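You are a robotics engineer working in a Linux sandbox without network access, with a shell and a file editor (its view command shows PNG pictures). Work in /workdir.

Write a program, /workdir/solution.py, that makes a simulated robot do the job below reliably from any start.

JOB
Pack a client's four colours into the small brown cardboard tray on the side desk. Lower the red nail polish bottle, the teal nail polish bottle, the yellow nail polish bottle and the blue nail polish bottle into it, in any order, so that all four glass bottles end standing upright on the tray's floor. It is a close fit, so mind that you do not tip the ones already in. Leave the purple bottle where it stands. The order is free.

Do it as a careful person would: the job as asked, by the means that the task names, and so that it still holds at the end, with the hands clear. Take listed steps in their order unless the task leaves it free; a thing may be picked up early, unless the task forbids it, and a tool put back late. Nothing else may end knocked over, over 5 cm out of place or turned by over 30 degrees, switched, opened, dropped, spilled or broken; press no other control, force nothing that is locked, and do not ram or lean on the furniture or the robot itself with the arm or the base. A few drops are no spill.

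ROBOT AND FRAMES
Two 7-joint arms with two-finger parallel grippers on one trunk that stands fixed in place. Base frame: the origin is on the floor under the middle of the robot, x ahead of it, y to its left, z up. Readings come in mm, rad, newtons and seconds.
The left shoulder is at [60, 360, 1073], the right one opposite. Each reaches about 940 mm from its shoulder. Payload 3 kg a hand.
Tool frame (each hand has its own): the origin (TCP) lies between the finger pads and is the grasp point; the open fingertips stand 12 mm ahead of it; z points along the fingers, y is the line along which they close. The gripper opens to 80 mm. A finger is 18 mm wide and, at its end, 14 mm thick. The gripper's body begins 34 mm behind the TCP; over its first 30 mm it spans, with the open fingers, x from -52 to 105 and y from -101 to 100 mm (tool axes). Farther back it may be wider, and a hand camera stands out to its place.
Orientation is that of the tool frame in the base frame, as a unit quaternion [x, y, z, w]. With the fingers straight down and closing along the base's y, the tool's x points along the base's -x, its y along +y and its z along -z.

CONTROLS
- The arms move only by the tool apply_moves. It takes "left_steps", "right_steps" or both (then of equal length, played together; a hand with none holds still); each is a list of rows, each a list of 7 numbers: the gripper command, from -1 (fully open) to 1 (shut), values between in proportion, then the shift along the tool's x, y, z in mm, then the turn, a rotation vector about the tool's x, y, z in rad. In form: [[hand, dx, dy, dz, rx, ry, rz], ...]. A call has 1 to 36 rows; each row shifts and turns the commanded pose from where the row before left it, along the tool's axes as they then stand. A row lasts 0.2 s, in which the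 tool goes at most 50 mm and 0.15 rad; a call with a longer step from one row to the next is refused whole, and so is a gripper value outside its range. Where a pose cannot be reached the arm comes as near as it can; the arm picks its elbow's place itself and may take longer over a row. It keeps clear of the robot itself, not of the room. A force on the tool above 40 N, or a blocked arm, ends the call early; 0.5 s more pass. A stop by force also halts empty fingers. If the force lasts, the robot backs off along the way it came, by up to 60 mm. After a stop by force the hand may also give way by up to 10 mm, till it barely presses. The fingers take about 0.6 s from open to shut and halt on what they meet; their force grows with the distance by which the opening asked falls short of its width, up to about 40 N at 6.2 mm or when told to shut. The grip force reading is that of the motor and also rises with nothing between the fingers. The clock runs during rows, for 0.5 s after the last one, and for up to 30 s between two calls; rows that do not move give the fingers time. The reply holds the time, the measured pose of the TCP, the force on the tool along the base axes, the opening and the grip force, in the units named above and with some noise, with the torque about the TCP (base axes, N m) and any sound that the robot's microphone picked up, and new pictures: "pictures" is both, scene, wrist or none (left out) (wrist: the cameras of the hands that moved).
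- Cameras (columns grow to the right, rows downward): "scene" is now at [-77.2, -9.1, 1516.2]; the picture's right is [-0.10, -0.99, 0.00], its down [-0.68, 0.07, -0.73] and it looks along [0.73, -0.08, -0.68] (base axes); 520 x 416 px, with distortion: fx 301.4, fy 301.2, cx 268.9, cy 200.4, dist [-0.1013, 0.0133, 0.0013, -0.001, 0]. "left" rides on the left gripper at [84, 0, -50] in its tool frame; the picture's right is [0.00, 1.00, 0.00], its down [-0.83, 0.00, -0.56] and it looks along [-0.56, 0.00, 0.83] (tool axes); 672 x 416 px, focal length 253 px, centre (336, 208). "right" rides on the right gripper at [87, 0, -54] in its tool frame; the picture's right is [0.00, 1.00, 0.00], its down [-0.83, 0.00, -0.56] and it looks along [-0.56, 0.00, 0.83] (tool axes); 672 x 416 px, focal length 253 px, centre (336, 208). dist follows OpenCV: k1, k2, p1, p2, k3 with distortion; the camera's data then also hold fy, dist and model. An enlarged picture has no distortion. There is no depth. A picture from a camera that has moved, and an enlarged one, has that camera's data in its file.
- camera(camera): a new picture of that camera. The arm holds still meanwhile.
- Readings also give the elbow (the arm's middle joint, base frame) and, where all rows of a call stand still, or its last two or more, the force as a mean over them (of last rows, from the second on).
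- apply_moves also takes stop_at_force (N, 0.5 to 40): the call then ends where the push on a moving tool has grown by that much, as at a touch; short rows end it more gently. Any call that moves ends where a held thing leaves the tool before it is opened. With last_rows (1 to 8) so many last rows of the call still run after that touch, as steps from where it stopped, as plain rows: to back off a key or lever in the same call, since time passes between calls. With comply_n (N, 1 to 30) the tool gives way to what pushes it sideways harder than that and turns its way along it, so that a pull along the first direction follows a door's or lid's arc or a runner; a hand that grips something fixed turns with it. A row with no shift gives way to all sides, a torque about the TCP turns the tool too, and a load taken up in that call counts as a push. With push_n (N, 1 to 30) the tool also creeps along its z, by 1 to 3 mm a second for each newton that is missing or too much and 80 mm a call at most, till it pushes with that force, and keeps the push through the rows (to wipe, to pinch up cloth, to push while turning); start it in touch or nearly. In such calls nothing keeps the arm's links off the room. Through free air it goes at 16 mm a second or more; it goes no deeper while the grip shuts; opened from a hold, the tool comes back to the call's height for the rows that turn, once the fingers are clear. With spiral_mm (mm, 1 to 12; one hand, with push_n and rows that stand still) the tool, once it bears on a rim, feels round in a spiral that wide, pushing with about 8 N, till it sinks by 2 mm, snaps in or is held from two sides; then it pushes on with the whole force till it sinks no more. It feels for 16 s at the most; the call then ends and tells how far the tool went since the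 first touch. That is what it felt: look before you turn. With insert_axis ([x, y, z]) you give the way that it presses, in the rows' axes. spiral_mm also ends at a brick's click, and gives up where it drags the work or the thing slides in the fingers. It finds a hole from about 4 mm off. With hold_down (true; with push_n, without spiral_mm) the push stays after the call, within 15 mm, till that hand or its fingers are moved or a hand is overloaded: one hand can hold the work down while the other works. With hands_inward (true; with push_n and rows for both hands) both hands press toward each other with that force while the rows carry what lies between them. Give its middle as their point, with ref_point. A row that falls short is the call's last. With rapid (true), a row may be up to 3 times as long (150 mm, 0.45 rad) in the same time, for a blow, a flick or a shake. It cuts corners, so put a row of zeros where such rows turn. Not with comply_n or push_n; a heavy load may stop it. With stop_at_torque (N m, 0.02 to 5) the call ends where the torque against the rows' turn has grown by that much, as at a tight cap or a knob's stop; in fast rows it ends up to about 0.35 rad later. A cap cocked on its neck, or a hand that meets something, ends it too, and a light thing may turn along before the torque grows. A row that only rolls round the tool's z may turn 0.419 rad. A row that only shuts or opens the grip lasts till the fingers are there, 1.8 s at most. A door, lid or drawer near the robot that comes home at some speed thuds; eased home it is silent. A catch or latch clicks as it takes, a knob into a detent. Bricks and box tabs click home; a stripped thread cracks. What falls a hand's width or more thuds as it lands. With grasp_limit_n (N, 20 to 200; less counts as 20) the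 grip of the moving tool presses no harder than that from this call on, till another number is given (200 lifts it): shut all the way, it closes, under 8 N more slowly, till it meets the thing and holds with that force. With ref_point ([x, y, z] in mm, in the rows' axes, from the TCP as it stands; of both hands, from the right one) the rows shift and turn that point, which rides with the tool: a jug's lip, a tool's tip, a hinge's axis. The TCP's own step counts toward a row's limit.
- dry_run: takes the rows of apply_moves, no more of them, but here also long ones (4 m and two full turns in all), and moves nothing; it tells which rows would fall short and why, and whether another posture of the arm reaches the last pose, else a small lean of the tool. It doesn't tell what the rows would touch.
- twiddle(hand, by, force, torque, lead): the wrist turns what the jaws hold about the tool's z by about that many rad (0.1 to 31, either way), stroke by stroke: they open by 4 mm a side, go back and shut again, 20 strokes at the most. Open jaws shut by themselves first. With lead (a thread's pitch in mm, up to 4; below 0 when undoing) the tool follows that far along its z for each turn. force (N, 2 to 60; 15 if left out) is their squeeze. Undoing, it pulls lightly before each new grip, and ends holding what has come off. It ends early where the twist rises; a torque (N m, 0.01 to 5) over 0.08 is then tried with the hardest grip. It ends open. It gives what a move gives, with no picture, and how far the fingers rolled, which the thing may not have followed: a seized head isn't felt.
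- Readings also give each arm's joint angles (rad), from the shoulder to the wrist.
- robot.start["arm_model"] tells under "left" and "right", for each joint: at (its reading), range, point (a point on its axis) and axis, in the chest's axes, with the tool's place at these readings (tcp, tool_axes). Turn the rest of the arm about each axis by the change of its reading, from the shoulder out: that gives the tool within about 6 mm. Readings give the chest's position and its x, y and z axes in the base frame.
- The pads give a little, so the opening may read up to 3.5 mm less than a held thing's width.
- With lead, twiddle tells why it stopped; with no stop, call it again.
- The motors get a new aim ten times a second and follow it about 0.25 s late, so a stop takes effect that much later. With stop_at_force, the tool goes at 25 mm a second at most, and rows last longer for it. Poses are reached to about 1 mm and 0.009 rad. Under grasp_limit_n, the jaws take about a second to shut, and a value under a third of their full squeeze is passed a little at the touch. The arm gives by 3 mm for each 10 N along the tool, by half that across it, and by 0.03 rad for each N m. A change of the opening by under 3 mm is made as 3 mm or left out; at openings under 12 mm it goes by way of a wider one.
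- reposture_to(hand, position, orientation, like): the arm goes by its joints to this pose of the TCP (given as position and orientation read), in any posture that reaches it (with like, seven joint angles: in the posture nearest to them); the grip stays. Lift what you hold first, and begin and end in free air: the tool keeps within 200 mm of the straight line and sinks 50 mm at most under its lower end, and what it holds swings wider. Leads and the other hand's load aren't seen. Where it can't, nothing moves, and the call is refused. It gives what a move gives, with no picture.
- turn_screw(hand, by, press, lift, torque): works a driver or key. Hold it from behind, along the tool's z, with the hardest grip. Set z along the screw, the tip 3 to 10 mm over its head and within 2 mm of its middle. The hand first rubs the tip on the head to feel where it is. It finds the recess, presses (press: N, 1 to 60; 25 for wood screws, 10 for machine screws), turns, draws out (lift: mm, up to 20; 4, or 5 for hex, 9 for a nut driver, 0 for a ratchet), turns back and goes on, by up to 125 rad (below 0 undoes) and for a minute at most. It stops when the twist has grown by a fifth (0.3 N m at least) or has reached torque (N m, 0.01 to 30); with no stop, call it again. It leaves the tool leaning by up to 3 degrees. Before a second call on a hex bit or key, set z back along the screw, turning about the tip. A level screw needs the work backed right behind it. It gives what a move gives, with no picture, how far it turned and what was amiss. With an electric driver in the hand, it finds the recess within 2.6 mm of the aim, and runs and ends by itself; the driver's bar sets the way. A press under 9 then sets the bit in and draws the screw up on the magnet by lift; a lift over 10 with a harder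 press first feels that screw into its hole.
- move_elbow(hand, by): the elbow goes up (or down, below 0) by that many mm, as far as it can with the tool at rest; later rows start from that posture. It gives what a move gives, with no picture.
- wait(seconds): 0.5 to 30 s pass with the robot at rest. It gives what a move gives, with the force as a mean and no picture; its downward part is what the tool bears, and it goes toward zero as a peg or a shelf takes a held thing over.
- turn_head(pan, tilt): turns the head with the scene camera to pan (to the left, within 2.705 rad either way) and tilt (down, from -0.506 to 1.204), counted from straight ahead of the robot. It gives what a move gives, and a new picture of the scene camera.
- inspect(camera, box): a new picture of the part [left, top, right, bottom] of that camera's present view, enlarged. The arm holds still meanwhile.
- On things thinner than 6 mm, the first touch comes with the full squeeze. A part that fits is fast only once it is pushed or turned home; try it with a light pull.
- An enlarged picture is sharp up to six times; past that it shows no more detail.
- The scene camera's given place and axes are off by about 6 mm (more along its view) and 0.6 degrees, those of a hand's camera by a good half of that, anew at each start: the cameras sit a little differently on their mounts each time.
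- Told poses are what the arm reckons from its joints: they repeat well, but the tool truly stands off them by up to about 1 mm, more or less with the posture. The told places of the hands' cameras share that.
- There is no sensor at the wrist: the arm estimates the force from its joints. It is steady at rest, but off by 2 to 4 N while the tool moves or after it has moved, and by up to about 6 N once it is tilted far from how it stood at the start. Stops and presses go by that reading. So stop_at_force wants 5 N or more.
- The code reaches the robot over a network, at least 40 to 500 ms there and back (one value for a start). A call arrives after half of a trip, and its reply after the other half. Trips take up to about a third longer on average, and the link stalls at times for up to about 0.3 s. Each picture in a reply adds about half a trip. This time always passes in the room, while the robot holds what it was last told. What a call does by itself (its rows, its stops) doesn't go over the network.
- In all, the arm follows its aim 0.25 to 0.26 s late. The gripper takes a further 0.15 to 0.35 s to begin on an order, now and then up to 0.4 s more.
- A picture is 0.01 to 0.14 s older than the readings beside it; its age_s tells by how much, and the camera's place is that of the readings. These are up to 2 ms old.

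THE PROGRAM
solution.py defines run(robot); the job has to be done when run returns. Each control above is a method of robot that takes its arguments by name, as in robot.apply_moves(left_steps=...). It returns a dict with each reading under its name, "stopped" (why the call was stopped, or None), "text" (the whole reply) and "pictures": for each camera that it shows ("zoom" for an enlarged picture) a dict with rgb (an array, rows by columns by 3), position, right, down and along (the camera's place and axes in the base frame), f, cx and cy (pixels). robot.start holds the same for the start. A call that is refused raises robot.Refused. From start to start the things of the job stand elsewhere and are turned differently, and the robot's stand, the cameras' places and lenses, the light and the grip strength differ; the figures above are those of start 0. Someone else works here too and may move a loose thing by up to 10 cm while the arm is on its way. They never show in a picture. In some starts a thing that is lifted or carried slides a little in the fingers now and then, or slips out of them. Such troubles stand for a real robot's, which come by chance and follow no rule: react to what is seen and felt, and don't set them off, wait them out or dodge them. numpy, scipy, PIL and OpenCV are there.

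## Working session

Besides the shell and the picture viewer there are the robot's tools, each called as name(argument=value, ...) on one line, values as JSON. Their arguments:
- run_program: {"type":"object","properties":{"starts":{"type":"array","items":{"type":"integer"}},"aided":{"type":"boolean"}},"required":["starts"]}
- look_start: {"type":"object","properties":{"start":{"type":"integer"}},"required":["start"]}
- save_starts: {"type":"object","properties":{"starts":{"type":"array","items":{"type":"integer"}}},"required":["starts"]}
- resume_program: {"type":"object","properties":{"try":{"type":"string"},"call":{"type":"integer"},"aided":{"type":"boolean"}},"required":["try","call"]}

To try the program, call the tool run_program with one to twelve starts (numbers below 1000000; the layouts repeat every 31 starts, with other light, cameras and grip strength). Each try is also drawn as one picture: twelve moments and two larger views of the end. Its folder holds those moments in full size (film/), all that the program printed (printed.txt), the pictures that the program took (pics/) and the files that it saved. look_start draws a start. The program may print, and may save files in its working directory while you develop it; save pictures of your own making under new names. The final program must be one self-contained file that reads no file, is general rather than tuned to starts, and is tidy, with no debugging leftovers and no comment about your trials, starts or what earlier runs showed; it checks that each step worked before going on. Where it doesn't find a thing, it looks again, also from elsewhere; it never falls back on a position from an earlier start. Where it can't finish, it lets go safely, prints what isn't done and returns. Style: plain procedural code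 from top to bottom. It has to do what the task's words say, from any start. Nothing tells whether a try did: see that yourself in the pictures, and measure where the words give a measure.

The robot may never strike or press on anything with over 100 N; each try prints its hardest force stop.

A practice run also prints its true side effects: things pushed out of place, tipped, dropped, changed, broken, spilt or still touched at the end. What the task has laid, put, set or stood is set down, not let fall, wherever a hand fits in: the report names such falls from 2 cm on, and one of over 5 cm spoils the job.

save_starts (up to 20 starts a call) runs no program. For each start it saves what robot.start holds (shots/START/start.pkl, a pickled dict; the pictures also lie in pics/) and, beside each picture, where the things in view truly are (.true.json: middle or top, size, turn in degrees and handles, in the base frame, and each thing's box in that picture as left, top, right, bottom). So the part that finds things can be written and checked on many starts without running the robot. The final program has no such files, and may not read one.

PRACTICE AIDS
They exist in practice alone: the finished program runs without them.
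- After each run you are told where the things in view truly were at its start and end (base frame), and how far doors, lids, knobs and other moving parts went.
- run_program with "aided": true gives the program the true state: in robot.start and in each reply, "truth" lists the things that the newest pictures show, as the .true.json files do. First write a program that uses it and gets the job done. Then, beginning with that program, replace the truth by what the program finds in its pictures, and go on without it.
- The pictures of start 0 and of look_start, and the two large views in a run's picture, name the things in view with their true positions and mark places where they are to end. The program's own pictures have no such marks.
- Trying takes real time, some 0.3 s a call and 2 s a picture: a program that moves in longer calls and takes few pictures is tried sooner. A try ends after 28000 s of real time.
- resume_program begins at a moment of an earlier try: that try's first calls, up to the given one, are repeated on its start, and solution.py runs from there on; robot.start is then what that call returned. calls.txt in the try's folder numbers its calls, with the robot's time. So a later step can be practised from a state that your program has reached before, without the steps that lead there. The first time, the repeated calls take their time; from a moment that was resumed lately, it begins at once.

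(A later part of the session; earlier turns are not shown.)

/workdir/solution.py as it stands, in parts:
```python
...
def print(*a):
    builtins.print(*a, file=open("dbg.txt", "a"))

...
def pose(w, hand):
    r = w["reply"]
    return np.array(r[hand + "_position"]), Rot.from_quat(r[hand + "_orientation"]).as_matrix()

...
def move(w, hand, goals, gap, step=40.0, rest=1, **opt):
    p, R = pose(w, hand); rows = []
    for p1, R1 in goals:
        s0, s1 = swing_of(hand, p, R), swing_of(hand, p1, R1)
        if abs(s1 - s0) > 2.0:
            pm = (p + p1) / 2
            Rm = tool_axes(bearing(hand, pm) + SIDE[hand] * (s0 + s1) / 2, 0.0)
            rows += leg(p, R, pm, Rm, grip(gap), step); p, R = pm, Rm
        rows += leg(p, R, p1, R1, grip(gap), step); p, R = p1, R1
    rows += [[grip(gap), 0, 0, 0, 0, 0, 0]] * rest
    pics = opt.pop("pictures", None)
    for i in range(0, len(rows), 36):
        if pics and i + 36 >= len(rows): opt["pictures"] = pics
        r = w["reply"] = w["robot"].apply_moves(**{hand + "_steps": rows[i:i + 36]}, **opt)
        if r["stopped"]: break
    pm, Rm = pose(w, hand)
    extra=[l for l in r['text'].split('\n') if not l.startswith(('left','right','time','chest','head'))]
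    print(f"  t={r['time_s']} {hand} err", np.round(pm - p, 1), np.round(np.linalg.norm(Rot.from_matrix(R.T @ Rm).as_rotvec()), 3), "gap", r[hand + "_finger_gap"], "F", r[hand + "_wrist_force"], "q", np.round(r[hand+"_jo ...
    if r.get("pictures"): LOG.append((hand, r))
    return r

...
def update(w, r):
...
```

```bash
cd /workdir; cat > src/main.py <<'EOF'
"""Pack the red, teal, yellow and blue nail polish bottles upright into the cardboard tray.

Lengths are in mm, angles in rad. A pose is a pair (p, R) in the base frame. A bottle's p is the
middle of its foot and its z axis points to the cap. The dict w holds the robot and what it knows.
"""
import functools
import itertools

import cv2
import numpy as np
from scipy.ndimage import map_coordinates
from scipy.optimize import least_squares
from scipy.spatial.transform import Rotation

WANTED = ("red", "teal", "yellow", "blue")
COLOURS = WANTED + ("purple",)
SQUARE = ("teal", "yellow")             # square bottles with gold caps; the rest are round with black caps
SIDE = {"left": 1.0, "right": -1.0}
UP = np.array([0.0, 0.0, 1.0])

DESK = 770.0                            # height of the desk top
RIM, FLOOR = 36.0, 3.0                  # the tray's rim and floor above the desk
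OPENING = np.array([54.0, 45.0])        # half the length and width inside the rim
SLOTS = np.array([[26.0 * a, 20.5 * b, FLOOR] for a in (1, -1) for b in (1, -1)])
GRIP_HEIGHT = 58.0                      # where the cap is gripped, above the bottle's foot
PICK_GAP, RELEASE_GAP = 34.0, 26.0
TRAVEL = DESK + 118.0                   # an empty hand travels with all its parts above this

CIRCLE = np.array([[np.cos(a), np.sin(a), 0.0] for a in np.arange(16) * np.pi / 8])
CORNERS = np.array([[1.0, 1, 0], [-1, 1, 0], [-1, -1, 0], [1, -1, 0]])
TILTS = np.radians(np.arange(-119, 120, 7))
YAWS = np.radians(np.arange(0, 360, 10))


# ---------------------------------------------------------------- geometry

def turned(vector):
    return Rotation.from_rotvec(vector).as_matrix()


def turn_between(R0, R1):
    return Rotation.from_matrix(R1 @ R0.T).as_rotvec()


def length(v):
    return np.linalg.norm(v, axis=-1)


def placed(points, pose):
    return pose[0] + points @ pose[1].T


def tool_axes(yaw, tilt):
    """Fingers down with the camera towards yaw, then tilted so that the camera rises."""
    c, s = np.cos(tilt), np.sin(tilt)
    return turned(UP * yaw) @ np.array([[c, 0, s], [0, -1, 0], [s, 0, -c]])


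def bottle_axes(heading, tilt):
    return turned(UP * heading) @ turned([0, tilt, 0])


def upright(pose):
    return pose[1][2, 2] > 0.99


def grip_point(pose):
    return pose[0] + GRIP_HEIGHT * pose[1][:, 2]


def in_tray(w, p):
    return bool((abs((p - w["tray"][0]) @ w["tray"][1])[:2] < OPENING).all())


def ground(w, p):
    return DESK + FLOOR * in_tray(w, p)


def standing(w, p, yaw):
    return np.array([p[0], p[1], ground(w, p)]), bottle_axes(yaw, 0)


def lying(w, middle, heading):
    R = bottle_axes(heading, np.pi / 2)
    return np.array([middle[0], middle[1], ground(w, middle) + 14]) - 19 * R[:, 2], R


def stack(section, levels):
    return np.vstack([section * radius + UP * height for radius, height in levels])


def shapes(colour):
    """Convex outlines of the body, of its shoulder (which always shows the colour) and of the cap."""
    if colour in SQUARE:
        return (stack(CORNERS * [13, 10.6, 0], [(1, 1), (1, 36.5)]),
                stack(CORNERS * [11.5, 9.1, 0], [(1, 24), (1, 35.5)]), stack(CIRCLE, [(7.7, 40), (7.9, 72.6)]))
    return (stack(CIRCLE, [(14.7, 1), (14.7, 29), (8.7, 36)]),
            stack(CIRCLE, [(13.7, 24), (13.7, 29), (8.7, 35)]), stack(CIRCLE, [(7.5, 40), (7.8, 73.6)]))


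SHAPES = {colour: shapes(colour) for colour in COLOURS}
GRIPS = np.array([[tool_axes(yaw, tilt) for yaw in YAWS] for tilt in TILTS])
BOTTLE_SKIN = stack(CIRCLE[::2], [(17, 0), (17, 19), (17, 38), (8.5, 50), (8.5, 62), (8.5, 74)])


def apart(a, b):
    """How far the foot or the cap of a bottle differs between two poses."""
    return max(length(a[0] - b[0]), length(grip_point(a) - grip_point(b)))


# ---------------------------------------------------------------- pictures

def ramp(x, zero, one):
    return np.clip((x - zero) / (one - zero), 0, 1)


def colour_maps(rgb):
    """How much each pixel looks like each polish and cap, judged against the wood's tint and brightness."""
    log = np.log(cv2.GaussianBlur(rgb.astype(np.float32), (0, 0), 0.7) + 8)
    tint = np.dstack([log[..., 0] - log[..., 1], log[..., 2] - log[..., 1], log.mean(2)])
    wood = tint[(abs(tint[..., 0] - 0.3) < 0.2) & (abs(tint[..., 1] + 0.46) < 0.24)]
    if len(wood):
        tint -= np.median(wood[wood[:, 2] >= np.percentile(wood[:, 2], 40)], 0)
    r, b, light = np.moveaxis(tint, 2, 0)
    return dict(light=np.ascontiguousarray(light),
                red=ramp(r, 0.3, 0.7) * ramp(b, 0.75, 0.55),
                teal=ramp(r, -0.28, -0.55) * ramp(b, 0.72, 0.52),
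                yellow=ramp(b, -0.12, -0.42) * ramp(r + b / 4, -0.02, -0.16),
                blue=ramp(b, 0.5, 0.78) * ramp(r, 0, -0.2),
                purple=ramp(b, 0.55, 0.8) * ramp(r, -0.02, 0.15),
                gold=ramp(b, -0.2, -0.55) * ramp(r + b / 4, -0.32, -0.16) * ramp(r, 0.85, 0.65),
                black=ramp(light, -0.8, -1.3) * ramp(abs(r), 0.65, 0.4) * ramp(abs(b - 0.18), 0.62, 0.4))


def camera_of(picture):
    return dict(eye=np.array(picture["position"]), axes=np.array([picture[k] for k in ("right", "down", "along")]),
                f=picture["f"], centre=np.array([picture["cx"], picture["cy"]]) - 0.5)


def project(view, points):
    q = (points - view["eye"]) @ view["axes"].T
    return q[..., :2] / np.maximum(q[..., 2:], 5.0) * view["f"] + view["centre"]


def at_height(view, px, z):
    ray = np.append((px - view["centre"]) / view["f"], 1) @ view["axes"]
    return view["eye"] + ray * (z - view["eye"][2]) / min(ray[2], -1e-3)


def sample(image, px):
    return map_coordinates(image, [px[..., 1], px[..., 0]], order=1, mode="nearest")


def paint(mask, view, points, value):
    corners = np.clip(project(view, points), -4000, 4000).round().astype(np.int32)
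    cv2.fillConvexPoly(mask, cv2.convexHull(corners), value)


def remounted(camera, error):
    return dict(camera, eye=camera["eye"] + error[:3], axes=camera["axes"] @ turned(error[3:]))


def pad_edges(gap):
    """Points on the outline of the two dark finger pads (tool frame), with the outline's way and its outside."""
    edges = [((9.1, 9.3, 7.8), (9.1, 9.45, -4.7), (0, 1, 0)), ((6, 8, -5.75), (-7.5, 7.95, -5.75), (0, 1, 0)),
             ((9.1, 2, 9.6), (9.1, 6.5, 9.6), (0, 0, 1)), ((-7.65, 2, -5.7), (-7.65, 6, -5.7), (-1, 0, 0))]
    pad = np.array([(p + [0, gap / 2, 0], np.subtract(b, a) / 20, out) for a, b, out in edges for p in np.linspace(a, b, 6)])
    return np.concatenate([pad, pad * [1, -1, 1]]).transpose(1, 0, 2)


def mount_error(camera, rgb, gap):
    """How a hand camera sits off its told place, from the pads in its picture; None if they show badly."""
    grey = cv2.GaussianBlur(rgb.astype(np.float32).mean(2), (0, 0), 0.7)
    points, along, outward = pad_edges(gap)
    px = project(camera, points)
    normal = (project(camera, points + along) - px)[:, ::-1] * [1, -1]
    normal *= (np.sign(((project(camera, points + outward) - px) * normal).sum(1)) / length(normal))[:, None]
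    shifts = np.mgrid[-14:14.1:0.8, -14:14.1:0.8, -15:15.1:1.5].reshape(3, -1).T @ camera["axes"]
    px = project(camera, points - shifts[:, None])
    inside, outside = sample(grey, px - 2.5 * normal), sample(grey, px + 2.5 * normal)
    error = np.append(shifts[(np.minimum(outside - inside, 60) - inside / 2).mean(1).argmax()], [0, 0, 0])
    spread = np.repeat([3.0, 0.005], 3)
    for reach in (5, 4, 3):
        s = np.arange(-reach, reach + 0.1, 0.25)
        px = project(remounted(camera, error), points)
        line = px[:, None] + s[:, None] * normal[:, None]
        rise = sample(grey, line + normal[:, None]) - sample(grey, line - normal[:, None])
        weight = np.maximum(rise - 0.6 * rise.max(1)[:, None], 0) * (abs(s - s[rise.argmax(1)][:, None]) < 2.5) + 1e-9
        px += normal * (weight @ s / weight.sum(1))[:, None]
        sharp = rise.max(1) > 15
        fit = least_squares(lambda x: np.append(2 * sharp * ((project(remounted(camera, x), points) - px) * normal).sum(1),
                                                x / spread), error, loss="soft_l1", x_scale=spread)
        error = fit.x
    return error if (sharp & (abs(fit.fun[:len(px)]) < 1.2)).mean() > 0.75 else None


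def hand_view(w, hand):
    """The newest picture of a hand camera, calibrated, with the fingers masked."""
    picture, gap, (p, R) = w["reply"]["pictures"][hand], finger_gap(w, hand), tool_pose(w, hand)
    told = camera_of(picture)
    mount, errors = w["mounts"].setdefault(hand, (dict(told, eye=(told["eye"] - p) @ R, axes=told["axes"] @ R), []))
    error = mount_error(mount, picture["rgb"], gap) if gap > 24 else None
    if error is not None:
        errors.append(error)
    camera = remounted(mount, np.median(errors or [np.zeros(6)], 0))
    fingers = np.zeros(picture["rgb"].shape[:2], np.uint8)
    for sections in ([(11, 8, 7, 12), (11, 10, 9, -9)], [(12, 8, 12, -7), (14, 14, 20, -36)]):
        hull = np.vstack([CORNERS * [dx, dy, 0] + [0, gap / 2 + y, z] for dx, dy, y, z in sections])
        paint(fingers, camera, hull, 1)
        paint(fingers, camera, hull * [1, -1, 1], 1)
    return dict(camera, eye=p + R @ camera["eye"], axes=camera["axes"] @ R.T, maps=colour_maps(picture["rgb"]), fingers=fingers)


def scene_view(w, aim):
    """Turn the head to a point and take an enlarged picture of the desk around it."""
    way = aim - w["robot"].start["pictures"]["scene"]["position"]
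    w["reply"] = w["robot"].turn_head(pan=float(np.arctan2(way[1], way[0])), tilt=float(np.arctan2(-way[2], length(way[:2]))))
    wide = camera_of(w["reply"]["pictures"]["scene"])
    middle, half = project(wide, aim), np.array([380, 304]) * wide["f"] / length(way)
    picture = w["robot"].inspect(camera="scene", box=[int(v) for v in (*(middle - half), *(middle + half))])["pictures"]["zoom"]
    return dict(camera_of(picture), maps=colour_maps(picture["rgb"]), fingers=np.zeros(picture["rgb"].shape[:2], np.uint8))


def hidden(w, view, colour=None, pose=None):
    """The pixels taken by the fingers and by known bottles, as far as they do not lie behind the given one."""
    bottles = {c: b for c, b in w["bottles"].items() if c != colour} | ({colour: pose} if pose else {})
    mask = np.zeros_like(view["fingers"])
    for c in sorted(bottles, key=lambda c: -length(grip_point(bottles[c]) - view["eye"])):
        for shape in SHAPES[c][::2]:
            paint(mask, view, placed(shape + 2.5 * np.sign(shape - shape.mean(0)), bottles[c]), int(c != colour))
    return (mask | view["fingers"]) > 0


# ---------------------------------------------------------------- finding the tray

def rim_match(view, mask, centre, yaws, reach, cell):
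    """Best place for the rim, which is lighter than the inside: pose, and each side's contrast and visible share."""
    n, border = int((reach + 60) / cell), int(60 / cell)
    half, step = np.round(OPENING / cell).astype(int), max(1, round(1.5 / cell))
    lens = np.column_stack([np.eye(3, 2) * view["f"], np.append(view["centre"], 1)]) @ view["axes"]
    found = []
    for yaw in yaws:
        grid = turned(UP * yaw) * cell
        grid[:, 2] = centre + RIM * UP - n * (grid[:, 0] + grid[:, 1])
        warp = lens @ (grid - np.outer(view["eye"], UP))
        light, clear = (cv2.warpPerspective(image.astype(np.float32), warp, (2 * n + 1, 2 * n + 1),
                                            flags=cv2.INTER_LINEAR | cv2.WARP_INVERSE_MAP) for image in (view["maps"]["light"], ~mask))
        sides = []
        for axis, box in ((1, (1, 2 * half[1] - 1)), (0, (2 * half[0] - 1, 1))):
            shows = np.roll(clear, step, axis) * np.roll(clear, -step, axis)
            rise = np.tanh((np.roll(light, -step, axis) - np.roll(light, step, axis)) / 0.25) * shows
            sides += [[np.roll(cv2.blur(image, box), -sign * half[1 - axis], axis) for image in (sign * rise, shows)] for sign in (1, -1)]
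        sides = np.array(sides)[..., border:-border, border:-border]
        total = np.sqrt(np.maximum(sides[:, 0], 0) + 0.04).sum(0)
        row, col = np.unravel_index(total.argmax(), total.shape)
        pose = (grid @ [col + border, row + border, 1] - RIM * UP, turned(UP * yaw))
        found.append((total[row, col], pose, *sides[..., row, col].T))
    return max(found, key=lambda item: item[0])[1:]


def match_near(view, mask, pose):
    yaw = np.arctan2(pose[1][1, 0], pose[1][0, 0])
    return rim_match(view, mask, pose[0], yaw + np.radians(np.arange(-4, 4.1, 0.5)), 6, 0.5)


def find_tray(w, view, centre, reach):
    """The tray's pose, if all four sides of its rim show within reach of a point."""
    mask = hidden(w, view)
    pose, contrast, shows = match_near(view, mask, rim_match(view, mask, centre, np.radians(np.arange(-90, 90, 4)), reach, 1.5)[0])
    return pose if contrast.min() > 0.33 and contrast.mean() > 0.52 and (contrast / (shows + 1e-6)).min() > 0.42 else None


def check_tray(w, view):
    """Refine the tray's pose where it shows. False if the picture says that it is no longer there."""
    pose, contrast, shows = match_near(view, hidden(w, view), w["tray"])
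    if shows.mean() < 0.35:
        return True
    if contrast.sum() < 0.5 * shows.sum() or (contrast < 0.3 * shows - 0.1).any():
        return False
    if shows.mean() > 0.55 and shows.reshape(2, 2).max(1).min() > 0.6:
        w["tray"] = ((pose[0] + w["tray"][0]) / 2, pose[1]) if length(pose[0] - w["tray"][0]) < 3 else pose
    return True


# ---------------------------------------------------------------- finding the bottles

def depth_inside(view, points, px):
    """How far each pixel lies inside the convex outline of the points."""
    corners = project(view, points)
    hull = corners[cv2.convexHull(corners.astype(np.float32), returnPoints=False)[:, 0]]
    normal = (np.roll(hull, -1, 0) - hull)[:, ::-1] * [-1, 1]
    normal /= length(normal)[:, None] + 1e-9
    return (normal @ px.T - (hull * normal).sum(1)[:, None]).min(0)


def patch(w, view, colour, pose, margin, blur):
    """The usable pixels on and around a bottle, with how much they look like its polish and its cap."""
    points = placed(np.vstack(SHAPES[colour][1:]), pose)
    scale = view["f"] / length(points.mean(0) - view["eye"])
    mask, outside = hidden(w, view, colour, pose), np.ones_like(view["fingers"])
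    paint(outside, view, placed(np.vstack(SHAPES[colour]), pose), 0)
    step, soft = max(1, round(scale * blur ** 0.5)), max(0.9, 0.8 * scale * blur)
    near = (cv2.distanceTransform(outside, cv2.DIST_L2, 3) < margin * scale) & ~mask
    rows, cols = np.array(np.nonzero(near[::step, ::step])) * step
    maps = [view["maps"][name] for name in (colour, "gold" if colour in SQUARE else "black")]
    polish, lid = [(cv2.GaussianBlur(m, (0, 0), 0.7 * soft) if blur > 1 else m)[rows, cols] for m in maps]
    shows = map_coordinates(1.0 - mask, project(view, points).T[::-1], order=0).mean()
    return dict(view=view, px=np.column_stack([cols, rows]), polish=polish, lid=lid, soft=soft, step=step, scale=scale, shows=shows)


def outlines(part, colour, pose):
    """How much each pixel of a patch belongs to the bottle, to its shoulder and to its cap."""
    body, shoulder, cap = (0.5 + 0.5 * np.tanh(depth_inside(part["view"], placed(shape, pose), part["px"]) / part["soft"])
                           for shape in SHAPES[colour])
    whole = np.maximum(body, cap)
    if (part["view"]["eye"] - pose[0]) @ pose[1][:, 2] < 38:
        cap = cap * (1 - body)
    return whole, shoulder * (1 - cap), cap


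def misfit(part, colour, pose):
    (whole, shoulder, cap), polish, lid = outlines(part, colour, pose), part["polish"], part["lid"]
    return np.append(shoulder * (polish - 1) + (1 - whole) * polish, cap * (lid - 1) + (1 - cap) * lid * (1 - polish))


def judge(w, views, colour, pose):
    """How much of the pictures a pose explains, how much of the bottle shows, and whether the two agree."""
    gain, sums, shows = 0.0, np.zeros((3, 2)), []
    for view in views:
        part = patch(w, view, colour, pose, 8, 1)
        (whole, shoulder, cap), polish, lid = outlines(part, colour, pose), part["polish"], part["lid"]
        gain += ((polish ** 2 + (lid * (1 - polish)) ** 2).sum() - (misfit(part, colour, pose) ** 2).sum()) * part["step"] ** 2
        sums += [[shoulder @ polish, shoulder.sum()], [cap @ lid, cap.sum()], [whole @ polish, polish.sum()]]
        shows.append(part["shows"])
    shares = sums[:, 0] / (sums[:, 1] + 1e-6)
    return dict(pose=pose, gain=gain, shows=max(shows), shares=shares, good=max(shows) > 0.6 and bool((shares > [0.45, 0.65, 0.78]).all()))


def fit_bottle(w, views, colour, pose, freedom):
    """Fit a bottle's outline to the pictures. The rows of freedom are its likely shifts and turns about the cap."""
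    pivot, (p, R) = grip_point(pose), pose

    def moved(x):
        twist = x @ freedom
        Q = turned(twist[3:])
        return pivot + Q @ (p - pivot) + twist[:3], Q @ R

    x = np.zeros(len(freedom))
    for margin, blur in ((16, 3), (7, 1)):
        parts = [patch(w, view, colour, moved(x), margin, blur) for view in views]
        x = least_squares(lambda x: np.concatenate([misfit(part, colour, moved(x)) * part["step"] / part["scale"] for part in parts] + [2 * x]),
                          x, xtol=1e-3, ftol=1e-3, max_nfev=15).x
    return judge(w, views, colour, moved(x))


def fit_resting(w, views, colour, pose):
    """Fit a bottle that can only shift and turn on what it rests on."""
    rows = [0, 1] if upright(pose) and colour not in SQUARE else [0, 1, 5]
    return fit_bottle(w, views, colour, pose, np.diag([10, 10, 0, 0, 0, 0.5])[rows])


def search_bottle(w, views, colour):
    """Look for a bottle anywhere near the tray: standing, lying or, with two pictures, leaning on something."""
    blobs = []
    for view in views:
        mask = cv2.morphologyEx(((view["maps"][colour] > 0.5) & ~hidden(w, view, colour)).astype(np.uint8), cv2.MORPH_CLOSE, np.ones((5, 5)))
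        _, _, stats, middles = cv2.connectedComponentsWithStats(mask)
        for area, px in zip(stats[1:, 4], middles[1:]):
            p = at_height(view, px, DESK + 25)
            size = area * (length(p - view["eye"]) / view["f"]) ** 2
            if 60 < size < 3000 and length(p - w["tray"][0]) < 450:
                blobs.append((size, p, at_height(view, px, DESK + 16)))
    fits, tried = [], []
    for _, high, low in sorted(blobs, key=lambda blob: -blob[0]):
        if len(tried) < 3 and all(length(high - p) > 25 for p in tried):
            tried.append(high)
            stands = [standing(w, high, yaw) for yaw in np.arange(4 if colour in SQUARE else 1) * np.pi / 4]
            lies = [lying(w, low, heading) for heading in np.arange(16) * np.pi / 8]
            for poses, count in ((stands, 1), (lies, 2)):
                poses.sort(key=lambda pose: -judge(w, views, colour, pose)["gain"])
                fits += [fit_resting(w, views, colour, pose) for pose in poses[:count]]
    fits.sort(key=lambda fit: -fit["gain"] * (1.1 if upright(fit["pose"]) else 1))
    if fits and len(views) > 1:
        free = max((fit_bottle(w, views, colour, fit["pose"], np.diag([10, 10, 10, 0.4, 0.4, 0.4])) for fit in fits[:3]), key=lambda fit: fit["gain"])
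        axis = free["pose"][1][:, 2]
        if free["gain"] > 1.15 * fits[0]["gain"] and axis[2] < 0.98 and apart(free["pose"], fits[0]["pose"]) > 7:
            fits.insert(0, dict(free, pose=(free["pose"][0], bottle_axes(np.arctan2(axis[1], axis[0]), np.arccos(axis[2])))))
    return next((fit for fit in fits if fit["good"]), None)


def observe(w, views, focus=None, skip=None):
    """Bring the known bottles up to date with one picture, or thoroughly with two. Those that clash become doubtful."""
    for colour in COLOURS:
        known = w["bottles"].get(colour)
        if colour == skip or known and colour != focus and judge(w, views, colour, known)["shows"] < 0.75:
            continue
        fit = fit_resting(w, views, colour, known) if known and len(views) == 1 else None
        if fit and fit["good"]:
            if colour == focus or apart(fit["pose"], known) > 8:
                w["bottles"][colour] = fit["pose"]
        elif not fit or fit["shows"] > 0.6:
            fit = search_bottle(w, views, colour)
            if fit:
                w["bottles"][colour] = fit["pose"]
            if fit and (len(views) > 1 or upright(fit["pose"])):
                w["doubtful"].discard(colour)
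            elif colour in w["bottles"]:
                w["doubtful"].add(colour)


def see_in_hand(w, hand, colour, held):
    """The pose of a held bottle in the tool frame, as it may have slid or swung between the pads."""
    view, (p, R) = hand_view(w, hand), tool_pose(w, hand)
    foot, axes = p + R @ held[0], R @ held[1]
    axis, across, still = axes[:, 2], R[:, 1], np.zeros(3)
    freedom = [(6 * axis, still), (1.5 * np.cross(across, axis), still), (still, 0.04 * across)] + [(still, 0.2 * axis)] * (colour in SQUARE)
    fit = max((fit_bottle(w, [view], colour, (foot - slide * axis, axes), np.array(freedom).reshape(-1, 6)) for slide in (0, 12)),
              key=lambda fit: fit["gain"])
    w["bottles"][colour] = foot, axes = fit["pose"] if fit["good"] else (foot, axes)
    return view, ((foot - p) @ R, R.T @ axes)


# ---------------------------------------------------------------- the arm's room and reach

def shoulder_of(hand):
    return np.array([60.0, 360.0 * SIDE[hand], 1073.0])


def bearing(hand, p):
    way = p - shoulder_of(hand)
    return np.arctan2(way[..., 1], way[..., 0])


def swing_of(hand, p, R):
    """How far the hand is turned from camera-outward, counted the way that its last joint can go."""
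    yaw = np.arctan2(R[..., 1, 0] + R[..., 0, 1], R[..., 0, 0] - R[..., 1, 1])
    return (SIDE[hand] * (yaw - bearing(hand, p)) + np.pi / 4) % (2 * np.pi) - np.pi / 4


def wrist_of(hand, p, R):
    z = R[..., 2]
    flange = p - 207 * z
    out = flange - shoulder_of(hand)
    out = out - z * (out * z).sum(-1)[..., None]
    return flange - 88 * out / length(out)[..., None]


def hand_boxes(gap):
    """Low and high corners of boxes round one half of the hand: pad, finger, body, camera, flange."""
    g = gap / 2
    return np.array([[[-9, g, -7], [9, g + 14, 12]], [[-10, g + 3, -12], [10, g + 19, -7]], [[-11, g + 6, -34], [11, g + 26, -12]],
                     [[-52, 0, -110], [52, 101, -34]], [[52, 0, -100], [93, 20, -34]], [[93, 0, -100], [106, 20, -48]],
                     [[-58, 0, -260], [58, 58, -110]]])


def hand_depth(R, gap):
    """How far the hand's lowest corner lies below the TCP."""
    down = -R[..., None, None, 2, :] * [1, np.nan, 1]
    down[..., 1] = abs(R[..., None, None, 2, 1])
    return (hand_boxes(gap) * down).max(-2).sum(-1).max(-1)


def hand_room(hand, p, R, gap, points):
    """The least distance from the hand and wrist to the points, for each of several poses."""
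    q = np.einsum("snj,sjk->snk", points - p[:, None], R)
    q[..., 1] = abs(q[..., 1])
    room = [length(np.maximum(np.maximum(low - q, q - high), 0)) for low, high in hand_boxes(gap)]
    return np.min(room + [length(points - wrist_of(hand, p, R)[:, None]) - 65], axis=(0, 2))


def bottle_room(pose, points):
    """The least distance from a bottle to the points."""
    q = (points - pose[0]) @ pose[1]
    return min(np.hypot(np.maximum(length(q[:, :2]) - radius, 0), np.maximum(abs(q[:, 2] - middle) - 19, 0)).min()
               for radius, middle in ((17, 19), (8.5, 55)))


def obstacles(w, without=()):
    """Points on the tray's walls and on the known bottles."""
    walls = np.vstack([np.linspace(a, b, 10, endpoint=False) for a, b in zip(CORNERS, np.roll(CORNERS, 1, 0))]) * [*(OPENING + 1), 0]
    return np.vstack([placed(walls + height * UP, w["tray"]) for height in (RIM / 2, RIM)]
                     + [placed(BOTTLE_SKIN, pose) for colour, pose in w["bottles"].items() if colour not in without])


def inside_hull(corners, points):
    """How far each point lies inside the convex hull of the corners, seen from above."""
    hull = cv2.convexHull(np.array(corners)[:, :2].astype(np.float32))
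    return np.array([cv2.pointPolygonTest(hull, (float(p[0]), float(p[1])), True) for p in points])


def crowding(w, hand, stance, gap, points):
    """The cost of coming close to the points, for each usable stance."""
    ps, Rs, cost = stance
    usable, extra = np.isfinite(cost), np.zeros(cost.shape)
    if usable.any():
        room = hand_room(hand, ps[usable], Rs[usable], gap, points)
        extra[usable] = np.where(room < 1.5, np.inf, np.maximum(12 - room, 0) ** 2 / 4)
    return extra


def stances(w, hand, pose, gap, points, tilts):
    """All tool poses on a bottle's cap, by tilt and yaw, with the cost of each (infinite where it won't do)."""
    Rs = pose[1] @ GRIPS
    rise = np.maximum(ground(w, grip_point(pose)) + 1.0 + hand_depth(Rs, gap) - grip_point(pose)[2], 0)
    ps = grip_point(pose) + rise[..., None] * UP
    swing, out = swing_of(hand, ps, Rs), turned(UP * bearing(hand, ps[0, 0]))
    lean = np.degrees(Rs[..., 2] @ out)
    stretch = np.maximum(*(length(wrist_of(hand, ps + h * UP, Rs) - shoulder_of(hand)) for h in (0, 70)))
    cost = ((lean[..., 0] - 8) ** 2 / 100 + lean[..., 1] ** 2 / 60 + 2 * abs(swing) + rise ** 2 / 2
            + (np.maximum(stretch - 670, 0) / 10) ** 2)
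    usable = (tilts[:, None] & (rise < (0.1 if upright(pose) else 6.5)) & (stretch < 706) & (swing > -0.35) & (swing < 4.9)
              & (Rs[..., 2, 2] < -0.4) & (abs(Rs[..., 2, 1]) < 0.27))
    leaning = usable & (length(lean[..., :2]) > 30)
    usable[leaning] = inside_hull(w["places"] + [shoulder_of(h) for h in SIDE], (ps - 207 * Rs[..., 2])[leaning]) > -30
    for other, p, R in w["out of reach"]:
        if other == hand:
            usable &= (length(ps - p) > 20) | ((Rs * R).sum((-1, -2)) < 2.94)
    stance = ps, Rs, np.where(usable, cost, np.inf)
    return ps, Rs, stance[2] + crowding(w, hand, stance, gap, points)


def sweep(hand, start, goal):
    """Tool poses along a straight line, the hand turning the way round that its last joint allows."""
    ends = []
    for p, R in (start, goal):
        swing = swing_of(hand, p, R)
        ends.append([*p, swing, *turn_between(tool_axes(bearing(hand, p) + SIDE[hand] * swing, 0), R)])
    way = np.subtract(ends[1], ends[0])
    count = int(max(length(way[:3]) / 12, length(way[3:]) / 0.06)) + 2
    return [(x[:3], turned(x[4:]) @ tool_axes(bearing(hand, x[:3]) + SIDE[hand] * x[3], 0)) for x in np.linspace(*ends, count)]


def raised(pose, gap=80.0):
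    """A tool pose, lifted as far as needed to pass over everything on the desk."""
    return pose[0] + UP * max(TRAVEL + hand_depth(pose[1], gap) - pose[0][2], 0), pose[1]


def travel_path(hand, start, goal):
    return [raised(pose) for pose in sweep(hand, raised(start), raised(goal))]


def carry_path(w, hand, colour, held, start, goal, least):
    """Tool poses to above the goal that keep the held bottle as low as the things on its way allow."""
    points, line = obstacles(w, [colour]), sweep(hand, start, goal)
    skin = placed(BOTTLE_SKIN, held)
    Rs = np.array([R for _, R in line])
    base = np.array([[p[0], p[1], DESK + max(-(skin @ R[2]).min(), hand_depth(R, 16))] for p, R in line])
    for height in np.arange(least, 100, 2.5):
        ps = base + (height - 4) * UP
        if (hand_room(hand, ps, Rs, 16, points).min() > 2
                and all(bottle_room((p + R @ held[0], R @ held[1]), points) > 4.9 for p, R in zip(ps, Rs))):
            break
    return list(zip(base + height * UP, Rs)), height


# ---------------------------------------------------------------- planning

def slot_pose(w, slot):
    return placed(SLOTS[slot], w["tray"]), w["tray"][1]


def packed_slots(w):
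    """The slot of each wanted bottle that stands in the tray and leaves the other slots free."""
    inside = {c: w["bottles"][c][0] for c in WANTED if c in w["bottles"] and upright(w["bottles"][c]) and in_tray(w, w["bottles"][c][0])}
    if len(inside) == len(WANTED):
        return dict(zip(inside, range(4)))
    distances = {c: length(placed(SLOTS, w["tray"]) - p) for c, p in inside.items()}
    return {c: int(d.argmin()) for c, d in distances.items() if np.sort(d)[1] > 35}


def way_blocked(a, b, others):
    """The cost of the bottles that stand on the straight way between two places."""
    line = np.linspace(a[:2], b[:2], 30)
    return sum(25.0 * (length(line - p[:2]).min() < 32) for p in others)


def plan_packing(w):
    """The first step of the best order, choice of slots, hands and grips for the bottles that stand ready."""
    bottles, packed = w["bottles"], packed_slots(w)
    ready = frozenset(c for c in WANTED if c in bottles and c not in packed and upright(bottles[c]))
    fixed = obstacles(w, ready)
    others = [placed(BOTTLE_SKIN, pose) for c, pose in bottles.items() if c not in ready and c not in packed]
    free = frozenset(k for k in range(4) if k not in packed.values() and all(bottle_room(slot_pose(w, k), o) > 2 for o in others))
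    sites = {c: bottles[c] for c in ready} | {k: slot_pose(w, k) for k in free}
    tilts, table = (TILTS > -0.2) & (TILTS < 0.65), {}
    for hand, (site, pose) in itertools.product(SIDE, sites.items()):
        gap = PICK_GAP if site in ready else RELEASE_GAP
        stance = stances(w, hand, pose, gap, fixed, tilts)
        near = {s: crowding(w, hand, stance, gap, placed(BOTTLE_SKIN, sites[s]))[tilts] for s in sites if s != site}
        table[hand, site] = [a[tilts] for a in stance] + [near]
    askew = 6 * np.sin(2 * (YAWS[:, None] - YAWS)) ** 2

    @functools.lru_cache(None)
    def best(left, empty):
        result = (300.0 * len(left), None)
        for colour, slot in itertools.product(sorted(left), sorted(empty)):
            present = (left - {colour}) | (free - empty)
            if any(length(sites[s][0] - sites[slot][0]) < 35 for s in present):
                continue
            rest = best(left - {colour}, empty - {slot})[0]
            rest += way_blocked(sites[colour][0], sites[slot][0], [sites[s][0] for s in present] + [bottles[c][0] for c in bottles if c not in ready])
            for hand in SIDE:
                (p0, R0, cost0, near0), (p1, R1, cost1, near1) = table[hand, colour], table[hand, slot]
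                cost = (cost0 + sum(near0[s] for s in present))[:, :, None] + (cost1 + sum(near1[s] for s in present))[:, None]
                cost = cost + abs(swing_of(hand, p0, R0)[:, :, None] - swing_of(hand, p1, R1)[:, None]) + askew * (colour in SQUARE)
                t, i, j = np.unravel_index(cost.argmin(), cost.shape)
                total = cost[t, i, j] + rest + 2.0 * (left == ready and hand != w["hand"])
                if total < result[0]:
                    result = (total, dict(colour=colour, hand=hand, slot=slot, goal=sites[slot], pick=(p0[t, i], R0[t, i]), place=(p1[t, j], R1[t, j])))
        return result

    return best(ready, free)[1]


def free_spots(w, points):
    """Bare places on the desk, among those where things have been seen standing."""
    grid = w["tray"][0] + np.mgrid[-270:271:30, -270:271:30, :1].reshape(3, -1).T
    return [p for p in grid[inside_hull(w["places"], grid) > 8] if length((points - p)[:, :2]).min() > 38 and not in_tray(w, p)]


def plan_righting(w, colour):
    """A step that stands a fallen bottle on the desk, or else lays it where it can be stood up from."""
    start, points = w["bottles"][colour], obstacles(w, [colour])
    spots, every = free_spots(w, points), np.ones(len(TILTS), bool)
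    others = [pose[0] for c, pose in w["bottles"].items() if c != colour] + [w["tray"][0]] * (not in_tray(w, start[0]))
    detour = [length(spot - start[0]) / 15 + way_blocked(start[0], spot, others) for spot in spots]
    picks = {hand: stances(w, hand, start, PICK_GAP, points, every) for hand in SIDE}
    steps, easiest = [], {hand: np.full(len(TILTS), np.inf) for hand in SIDE}

    def add(cost, hand, goal, place, pick_at, place_at):
        steps.append((cost, dict(colour=colour, hand=hand, slot=None, goal=goal, pick=(picks[hand][0][pick_at], picks[hand][1][pick_at]),
                                 place=(place[0][place_at], place[1][place_at]))))

    for hand, (spot, way) in itertools.product(SIDE, zip(spots, detour)):
        place = stances(w, hand, standing(w, spot, 0), RELEASE_GAP, points, abs(TILTS) < 1.15)
        easiest[hand] = np.minimum(easiest[hand], place[2].min(1))
        cost = picks[hand][2].min(1) + place[2].min(1) + way
        t = cost.argmin()
        add(cost[t], hand, standing(w, spot, 0), place, (t, picks[hand][2][t].argmin()), (t, place[2][t].argmin()))
    if not any(np.isfinite(cost) for cost, _ in steps):
        for hand, (spot, way), heading in itertools.product(SIDE, zip(spots, detour), np.arange(8) * np.pi / 4):
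            goal = lying(w, spot, heading)
            if np.isfinite(picks[hand][2]).any() and bottle_room(goal, points) > 15:
                place = stances(w, hand, goal, PICK_GAP, points, every)
                cost = picks[hand][2] + place[2] + way + (place[2].min(1) + easiest[hand]).min()
                at = np.unravel_index(cost.argmin(), cost.shape)
                add(cost[at], hand, goal, place, at, at)
    return min((item for item in steps if np.isfinite(item[0])), key=lambda item: item[0], default=(0, None))[1]


def plan(w):
    for colour in WANTED:
        step = colour in w["bottles"] and not upright(w["bottles"][colour]) and plan_righting(w, colour)
        if step:
            return step
    return plan_packing(w)


# ---------------------------------------------------------------- moving

def tool_pose(w, hand):
    return np.array(w["reply"][hand + "_position"]), Rotation.from_quat(w["reply"][hand + "_orientation"]).as_matrix()


def finger_gap(w, hand):
    return w["reply"][hand + "_finger_gap"]


def holding(w, hand):
    return 12.5 < finger_gap(w, hand) < 19.5


def rows_along(start, path, gap, speed):
    """Rows of at most speed mm that lead through the poses of a path; poses close together share a row."""
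    def size(a, b):
        return max(length(b[0] - a[0]) / speed, length(turn_between(a[1], b[1])) / 0.13)

    rows, (p, R) = [], start
    for pose, following in zip(path, path[1:] + [None]):
        if following and size((p, R), following) <= 1:
            continue
        count = max(1, int(np.ceil(size((p, R), pose))))
        shift, turn = (pose[0] - p) / count, turn_between(R, pose[1]) @ R / count
        rows += [[1 - gap / 40, *(shift @ R @ turned(turn * i)).tolist(), *turn.tolist()] for i in range(count)]
        p, R = pose
    return rows


def follow(w, hand, path, gap, speed=40.0, rest=1, look=False, **options):
    """Move along a path with a finger gap. True if the hand got to its end."""
    rows = rows_along(tool_pose(w, hand), path, gap, speed) + [[1 - gap / 40, 0, 0, 0, 0, 0, 0]] * rest
    for i in range(0, len(rows), 36):
        if look and i + 36 >= len(rows):
            options["pictures"] = "wrist"
        w["reply"] = w["robot"].apply_moves(**{hand + "_steps": rows[i:i + 36]}, **options)
        if w["reply"]["stopped"]:
            return False
    p, R = tool_pose(w, hand)
    return length(p - path[-1][0]) < 5 and length(turn_between(R, path[-1][1])) < 0.05


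def reachable(w, hand, path):
    """Ask the robot whether the hand can follow a path from where it is."""
    rows = rows_along(tool_pose(w, hand), path, 40, 40)
    poses, (p, R) = [], tool_pose(w, hand)
    for row in rows:
        p, R = p + R @ row[1:4], R @ turned(row[4:])
        poses.append((p, R))
    poses = [tool_pose(w, hand)] + poses[::-1][::len(poses) // 37 + 1][::-1]
    rows = [[0, *((p1 - p0) @ R0).tolist(), *(turn_between(R0, R1) @ R0).tolist()] for (p0, R0), (p1, R1) in zip(poses, poses[1:])]
    return hand + " hand would fall short" not in w["robot"].dry_run(**{hand + "_steps": rows})


def rise(w, hand, gap, look=False):
    return follow(w, hand, [raised(tool_pose(w, hand))], gap, 20, look=look)


def travel(w, hand, goal, gap, look=False):
    """Take an empty hand over the desk to a pose, with the other hand out of the way."""
    if w["hand"] not in (None, hand):
        park(w, w["hand"])
    w["hand"] = hand
    return follow(w, hand, travel_path(hand, tool_pose(w, hand), goal), gap, look=look)


def park(w, hand):
    home = (shoulder_of(hand) + [340, 0, -60], tool_axes(0, 0))
    if length(tool_pose(w, hand)[0] - home[0]) > 10:
        follow(w, hand, travel_path(hand, tool_pose(w, hand), home), 60, rest=0)
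    if w["hand"] == hand:
        w["hand"] = None


def look_down(w, point, height):
    """Two pictures of a place on the desk, taken some way apart by the hand that gets there best."""
    above, options = (point * [1, 1, 0] + (DESK + height - GRIP_HEIGHT) * UP, np.eye(3)), []
    for hand in SIDE:
        ps, Rs, cost = stances(w, hand, above, 80, obstacles(w), (TILTS > 0.2) & (TILTS < 0.65))
        at = np.unravel_index(cost.argmin(), cost.shape)
        options.append((cost[at] + 4 * (hand != w["hand"]), hand, ps[at], Rs[at]))
    cost, hand, p, R = min(options, key=lambda option: option[0])
    if not np.isfinite(cost):
        return []
    return [hand_view(w, hand) for side in (-1, 1)
            if travel(w, hand, (p + 35 * side * R[:, 1], R), 70, look=True) or hand in w["reply"].get("pictures", {})]


def study(w, point):
    """Look closely at a place. False if the tray turns out not to be where it was."""
    views = look_down(w, point, 150)
    if not all([check_tray(w, view) for view in views]):
        return False
    observe(w, views) if views else None
    return True


def survey(w):
    """Find the tray and the bottles afresh: roughly with the head camera, then with a hand camera."""
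    for hand in SIDE:
        park(w, hand)
    head = camera_of(w["reply"].get("pictures", {}).get("scene") or w["robot"].start["pictures"]["scene"])
    first = w["tray"][0] if w["tray"] else at_height(head, head["centre"], DESK)
    w.update(tray=None, bottles={}, doubtful=set())
    for aim in [first] + [np.array([x, y, DESK]) for x in (750, 450) for y in (0, -400, 400)]:
        w["tray"] = find_tray(w, scene_view(w, aim), aim, 350)
        if w["tray"]:
            break
    else:
        return False
    view = scene_view(w, w["tray"][0])
    w["tray"] = rough = find_tray(w, view, w["tray"][0], 60) or w["tray"]
    observe(w, [view])
    for height in (160, 200, 130):
        views = look_down(w, rough[0], height)
        trays = [tray for tray in (find_tray(dict(w, bottles={}), view, rough[0], 140) for view in views) if tray]
        if trays:
            break
    else:
        return False
    w["tray"] = (np.mean([p for p, _ in trays], 0), trays[0][1])
    shift = w["tray"][0] - rough[0]
    w["bottles"] = {colour: (p + shift, R) for colour, (p, R) in w["bottles"].items()}
    observe(w, views)
    if any(colour not in w["bottles"] for colour in COLOURS):
        observe(w, look_down(w, w["tray"][0], 205))
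    w["places"] += [p for p, _ in w["bottles"].values()] + list(placed(CORNERS * [*OPENING, 0], w["tray"]))
    return True


# ---------------------------------------------------------------- handling a bottle

def take(w, step):
    """Check the bottle from above and from close by, then grip its cap. Returns its pose in the tool frame, or None."""
    hand, colour, (p, R) = step["hand"], step["colour"], step["pick"]
    planned = w["bottles"][colour]
    if not travel(w, hand, (p, R), PICK_GAP, look=True):
        w["out of reach"].append((hand, p, R))
        return None
    view = hand_view(w, hand)
    w["lost"] = not check_tray(w, view)
    observe(w, [view], focus=colour)
    seen = w["bottles"][colour]
    if w["lost"] or w["doubtful"] & set(WANTED) or apart(seen, planned) > 6:
        return None
    p = p + grip_point(seen) - grip_point(planned)
    down = follow(w, hand, [(p + 45 * UP, R)], PICK_GAP, 20, rest=0) and follow(w, hand, [(p, R)], PICK_GAP, 5, look=True, stop_at_force=9)
    if down:
        fit = fit_resting(w, [hand_view(w, hand)], colour, seen)
        if fit["good"] and apart(fit["pose"], seen) < 6:
            follow(w, hand, [(p, R)], 0, rest=0)
            if holding(w, hand):
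                p, R = tool_pose(w, hand)
                offset, axes = (grip_point(seen) - p) @ R * [1, 0, 1], R.T @ seen[1]
                return offset - GRIP_HEIGHT * axes[:, 2], axes
            follow(w, hand, [tool_pose(w, hand)], PICK_GAP, rest=2)
    rise(w, hand, PICK_GAP)
    w["doubtful"].add(colour)
    return None


def resting_pose(w, step, held):
    """The tool pose at which the held bottle rests on its goal."""
    goal, R = step["goal"] if step["slot"] is None else slot_pose(w, step["slot"]), step["place"][1]
    R = turned(UP * (turn_between(step["goal"][1], goal[1]) @ UP)) @ R
    askew = np.cross(R @ held[1][:, 2], goal[1][:, 2])
    if length(askew) > 0.05:
        R = turned(askew) @ R
    return goal[0] - R @ held[0], R


def touch_down(w, hand, goal):
    """Lower a held bottle gently till it bears on something. Returns how far above the goal that was."""
    p, R = goal
    here = tool_pose(w, hand)[0]
    if follow(w, hand, [(np.append(p[:2], here[2]), R), (p + 4 * UP, R)], 0, 5, rest=0, stop_at_force=7):
        for depth in (5, 11):
            follow(w, hand, [(p - depth * UP, R)], 0, 2, rest=0, stop_at_force=7)
            here = tool_pose(w, hand)[0]
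            lag = here[2] - p[2] + depth
            if w["reply"]["stopped"]:
                break
            if lag > 2.2:
                follow(w, hand, [(here + (lag - 1) * UP, R)], 0, 2, rest=0)
                break
    return tool_pose(w, hand)[0][2] - p[2]


def let_go(w, hand, look=False):
    follow(w, hand, [tool_pose(w, hand)], RELEASE_GAP, rest=2)
    return rise(w, hand, RELEASE_GAP, look)


def deliver(w, step, held):
    """Lift the held bottle, carry it low to its goal and set it down; if that goes wrong, take it back."""
    hand, colour = step["hand"], step["colour"]
    origin = w["bottles"][colour]
    back = dict(step, slot=None, goal=origin, place=tool_pose(w, hand))
    height, lifted = 12.0, False
    for attempt in range(10):
        goal = resting_pose(w, step, held)
        path, height = carry_path(w, hand, colour, held, tool_pose(w, hand), goal, height)
        if lifted and length((goal[0] - tool_pose(w, hand)[0])[:2]) < 4:
            above = touch_down(w, hand, goal)
            if holding(w, hand) and above > 4:
                w["reply"] = {**w["reply"], **w["robot"].camera(camera=hand)}
                held = see_in_hand(w, hand, colour, held)[1]
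                above = tool_pose(w, hand)[0][2] - resting_pose(w, step, held)[0][2]
            if holding(w, hand) and (above < 4 or step is back):
                p, R = tool_pose(w, hand)
                foot, axes = p + R @ held[0], R @ held[1]
                w["bottles"][colour] = (standing(w, foot, np.arctan2(axes[1, 0], axes[0, 0])) if upright(step["goal"])
                                        else (foot, bottle_axes(np.arctan2(axes[1, 2], axes[0, 2]), np.arccos(axes[2, 2]))))
                if let_go(w, hand, look=True):
                    observe(w, [hand_view(w, hand)])
                if step["slot"] is None:
                    w["doubtful"].add(colour)
                return
            lifted = False
            path = carry_path(w, hand, colour, held, tool_pose(w, hand), goal, height)[0]
        arrived = holding(w, hand) and follow(w, hand, path if lifted else path[:1], 0, 22, look=True)
        if not holding(w, hand):
            break
        if arrived:
            view, held = see_in_hand(w, hand, colour, held)
            w["lost"] = w["lost"] or not check_tray(w, view)
        else:
            w["out of reach"].append((hand, *step["place"]))
        if not arrived or w["lost"] or attempt > 5 or -held[0] @ held[1][:, 2] > GRIP_HEIGHT + 16:
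            step = back
        lifted = True
    if holding(w, hand):
        put_down(w, hand)
    else:
        print(f"The {colour} bottle slipped out of the fingers.")
        rise(w, hand, 0)
        w["reply"] = w["robot"].wait(seconds=1.5)
    w["bottles"][colour] = standing(w, tool_pose(w, hand)[0], 0)
    w["doubtful"].add(colour)


def put_down(w, hand):
    """Set down whatever the hand holds right where it is."""
    p, R = tool_pose(w, hand)
    follow(w, hand, [(np.append(p[:2], DESK + 15), R)], 0, 4, stop_at_force=7)
    let_go(w, hand)


def carry_out(w, step):
    """Do one step, provided that the arm can go all of its way."""
    hand, pick, place = step["hand"], step["pick"], step["place"]
    if w["hand"] not in (None, hand):
        park(w, w["hand"])
    there = travel_path(hand, tool_pose(w, hand), pick) + [pick]
    onward = sweep(hand, (pick[0] + 45 * UP, pick[1]), (place[0] + 45 * UP, place[1])) + [place, raised(place)]
    if not reachable(w, hand, there + onward):
        w["out of reach"].append((hand, *(place if reachable(w, hand, there) else pick)))
        return
    held = take(w, step)
    if held:
        deliver(w, step, held)


def pack(w):
    """Work till all four bottles are seen standing in the tray, or nothing more can be done."""
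    surveys, checked = 0, False
    for _ in range(60):
        doubtful = [colour for colour in WANTED if colour in w["doubtful"]]
        if w["lost"]:
            if surveys == 5:
                return
            surveys += 1
            w["lost"] = not survey(w)
        elif doubtful:
            w["lost"] = not study(w, w["bottles"][doubtful[0]][0]) or doubtful[0] in w["doubtful"]
        elif step := plan(w):
            carry_out(w, step)
            checked = False
        elif not checked:
            w["lost"], checked = not study(w, w["tray"][0]), True
        elif any(colour not in w["bottles"] for colour in WANTED):
            w["lost"] = True
        else:
            return


def run(robot):
    w = {"robot": robot, "reply": robot.start, "hand": None, "mounts": {}, "tray": None, "bottles": {},
         "doubtful": set(), "lost": True, "places": [], "out of reach": []}
    for hand in SIDE:
        hand_view(w, hand)
    try:
        pack(w)
    except robot.Refused as refusal:
        print("A move was refused:", refusal)
    for hand in SIDE:
        if holding(w, hand):
            put_down(w, hand)
        park(w, hand)
    done = [c for c, pose in w["bottles"].items() if upright(pose) and in_tray(w, pose[0]) and c not in w["doubtful"]]
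    missing = [colour for colour in WANTED if colour not in done]
    print("Not seen standing in the tray: " + ", ".join(missing) if missing else "All four bottles stand in the tray.")
EOF
cat > src/dev.py <<'EOF'


# ================================================================ development wrapper
import pickle as _pickle, time as _time
_LOG = []; _T = {}
def _say(*a):
    print(*a, file=open("dbg.txt", "a"))
def _fmt(pose):
    a = pose[1][:, 2]
    return f"{np.round(pose[0] + 19 * a, 1)} tilt {np.degrees(np.arccos(min(a[2], 1))):.0f} head {np.degrees(np.arctan2(a[1], a[0]) if a[2] < .99 else np.arctan2(pose[1][1, 0], pose[1][0, 0])):.0f}"
def _true(pose):
    ts = [t for t in _T.get("truth", []) if t["name"] == "nail polish bottle"]
    if not ts: return ""
    c = pose[0] + 19 * pose[1][:, 2]; t = min(ts, key=lambda t: length(c - t["centre"]))
    return f"| err {np.round(c - t['centre'], 1)} tilt {t['tilt']} yaw {t['yaw']}"
class _Proxy:
    def __init__(s, r): s.r = r; s.start = r.start; s.Refused = r.Refused; s.n = 0
    def __getattr__(s, k):
        def call(**a):
            r = getattr(s.r, k)(**a); s.n += 1
            if r.get("pictures"): _T["truth"] = r.get("truth", []); _LOG.append((s.n, k, r))
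            if k == "apply_moves":
                h = "left" if "left_steps" in a else "right"
                _say(f"  #{s.n} t={r['time_s']} {h} rows {len(a[h + '_steps'])} p {r[h + '_position']} gap {r[h + '_finger_gap']} F {r[h + '_wrist_force']}", (r["stopped"] or "")[:110], "PIC" * bool(r.get("pictures")), *[v for kk, v in r.items() if "sound" in kk or "heard" in kk or "short" in kk])
            elif k == "dry_run": _say(f"  #{s.n} dry", r["text"][:130])
            else: _say(f"  #{s.n}", k)
            return r
        return call
def _wrap(name, after):
    f = globals()[name]
    def g(*a, **k):
        t = _time.process_time(); before = dict(a[0]["bottles"]); r = f(*a, **k); after(r, before, _time.process_time() - t, *a, **k); return r
    globals()[name] = g
def _obs(r, before, dt, w, views, focus=None, skip=None):
    _say(f"observe {len(views)} focus {focus} doubtful {w['doubtful'] or ''} {dt:.1f}s")
    for c, b in w["bottles"].items():
        if before.get(c) is not b: _say("     ", c, _fmt(b), _true(b))
_wrap("observe", _obs)
_wrap("see_in_hand", lambda r, b, dt, w, hand, c, held: _say("in hand", c, _fmt(w["bottles"][c]), _true(w["bottles"][c]), "grip at %.1f" % (-r[1][0] @ r[1][1][:, 2])))
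_wrap("plan", lambda s, b, dt, w: _say("PLAN", s and (s["colour"], s["hand"], s["slot"], _fmt(s["goal"]), [(round(np.degrees(swing_of(s["hand"], *s[k]))), round(np.degrees(np.arccos(min(1, -s[k][1][2, 2]))))) for k in ("pick", "place")]), f"{dt:.1f}s"))
_wrap("check_tray", lambda r, b, dt, w, v: _say("tray", r, np.round(w["tray"][0], 1), round(np.degrees(np.arctan2(w["tray"][1][1, 0], w["tray"][1][0, 0])), 1)))
_wrap("survey", lambda r, b, dt, w: _say("SURVEY", r, w["tray"] and np.round(w["tray"][0], 1), list(w["bottles"])))
_wrap("touch_down", lambda r, b, dt, w, hand, goal: _say("touch %.1f" % r))
_wrap("carry_path", lambda r, b, dt, *a: _say("   height", r[1]))
#HOOK
_run = run
def run(robot):
    try:
        _run(_Proxy(robot))
    finally:
        _pickle.dump(_LOG, open("log.pkl", "wb"))
EOF
cat src/main.py src/dev.py > solution.py; python3 -c "import solution"; wc -l src/main.py
```

```text
961 src/main.py
```

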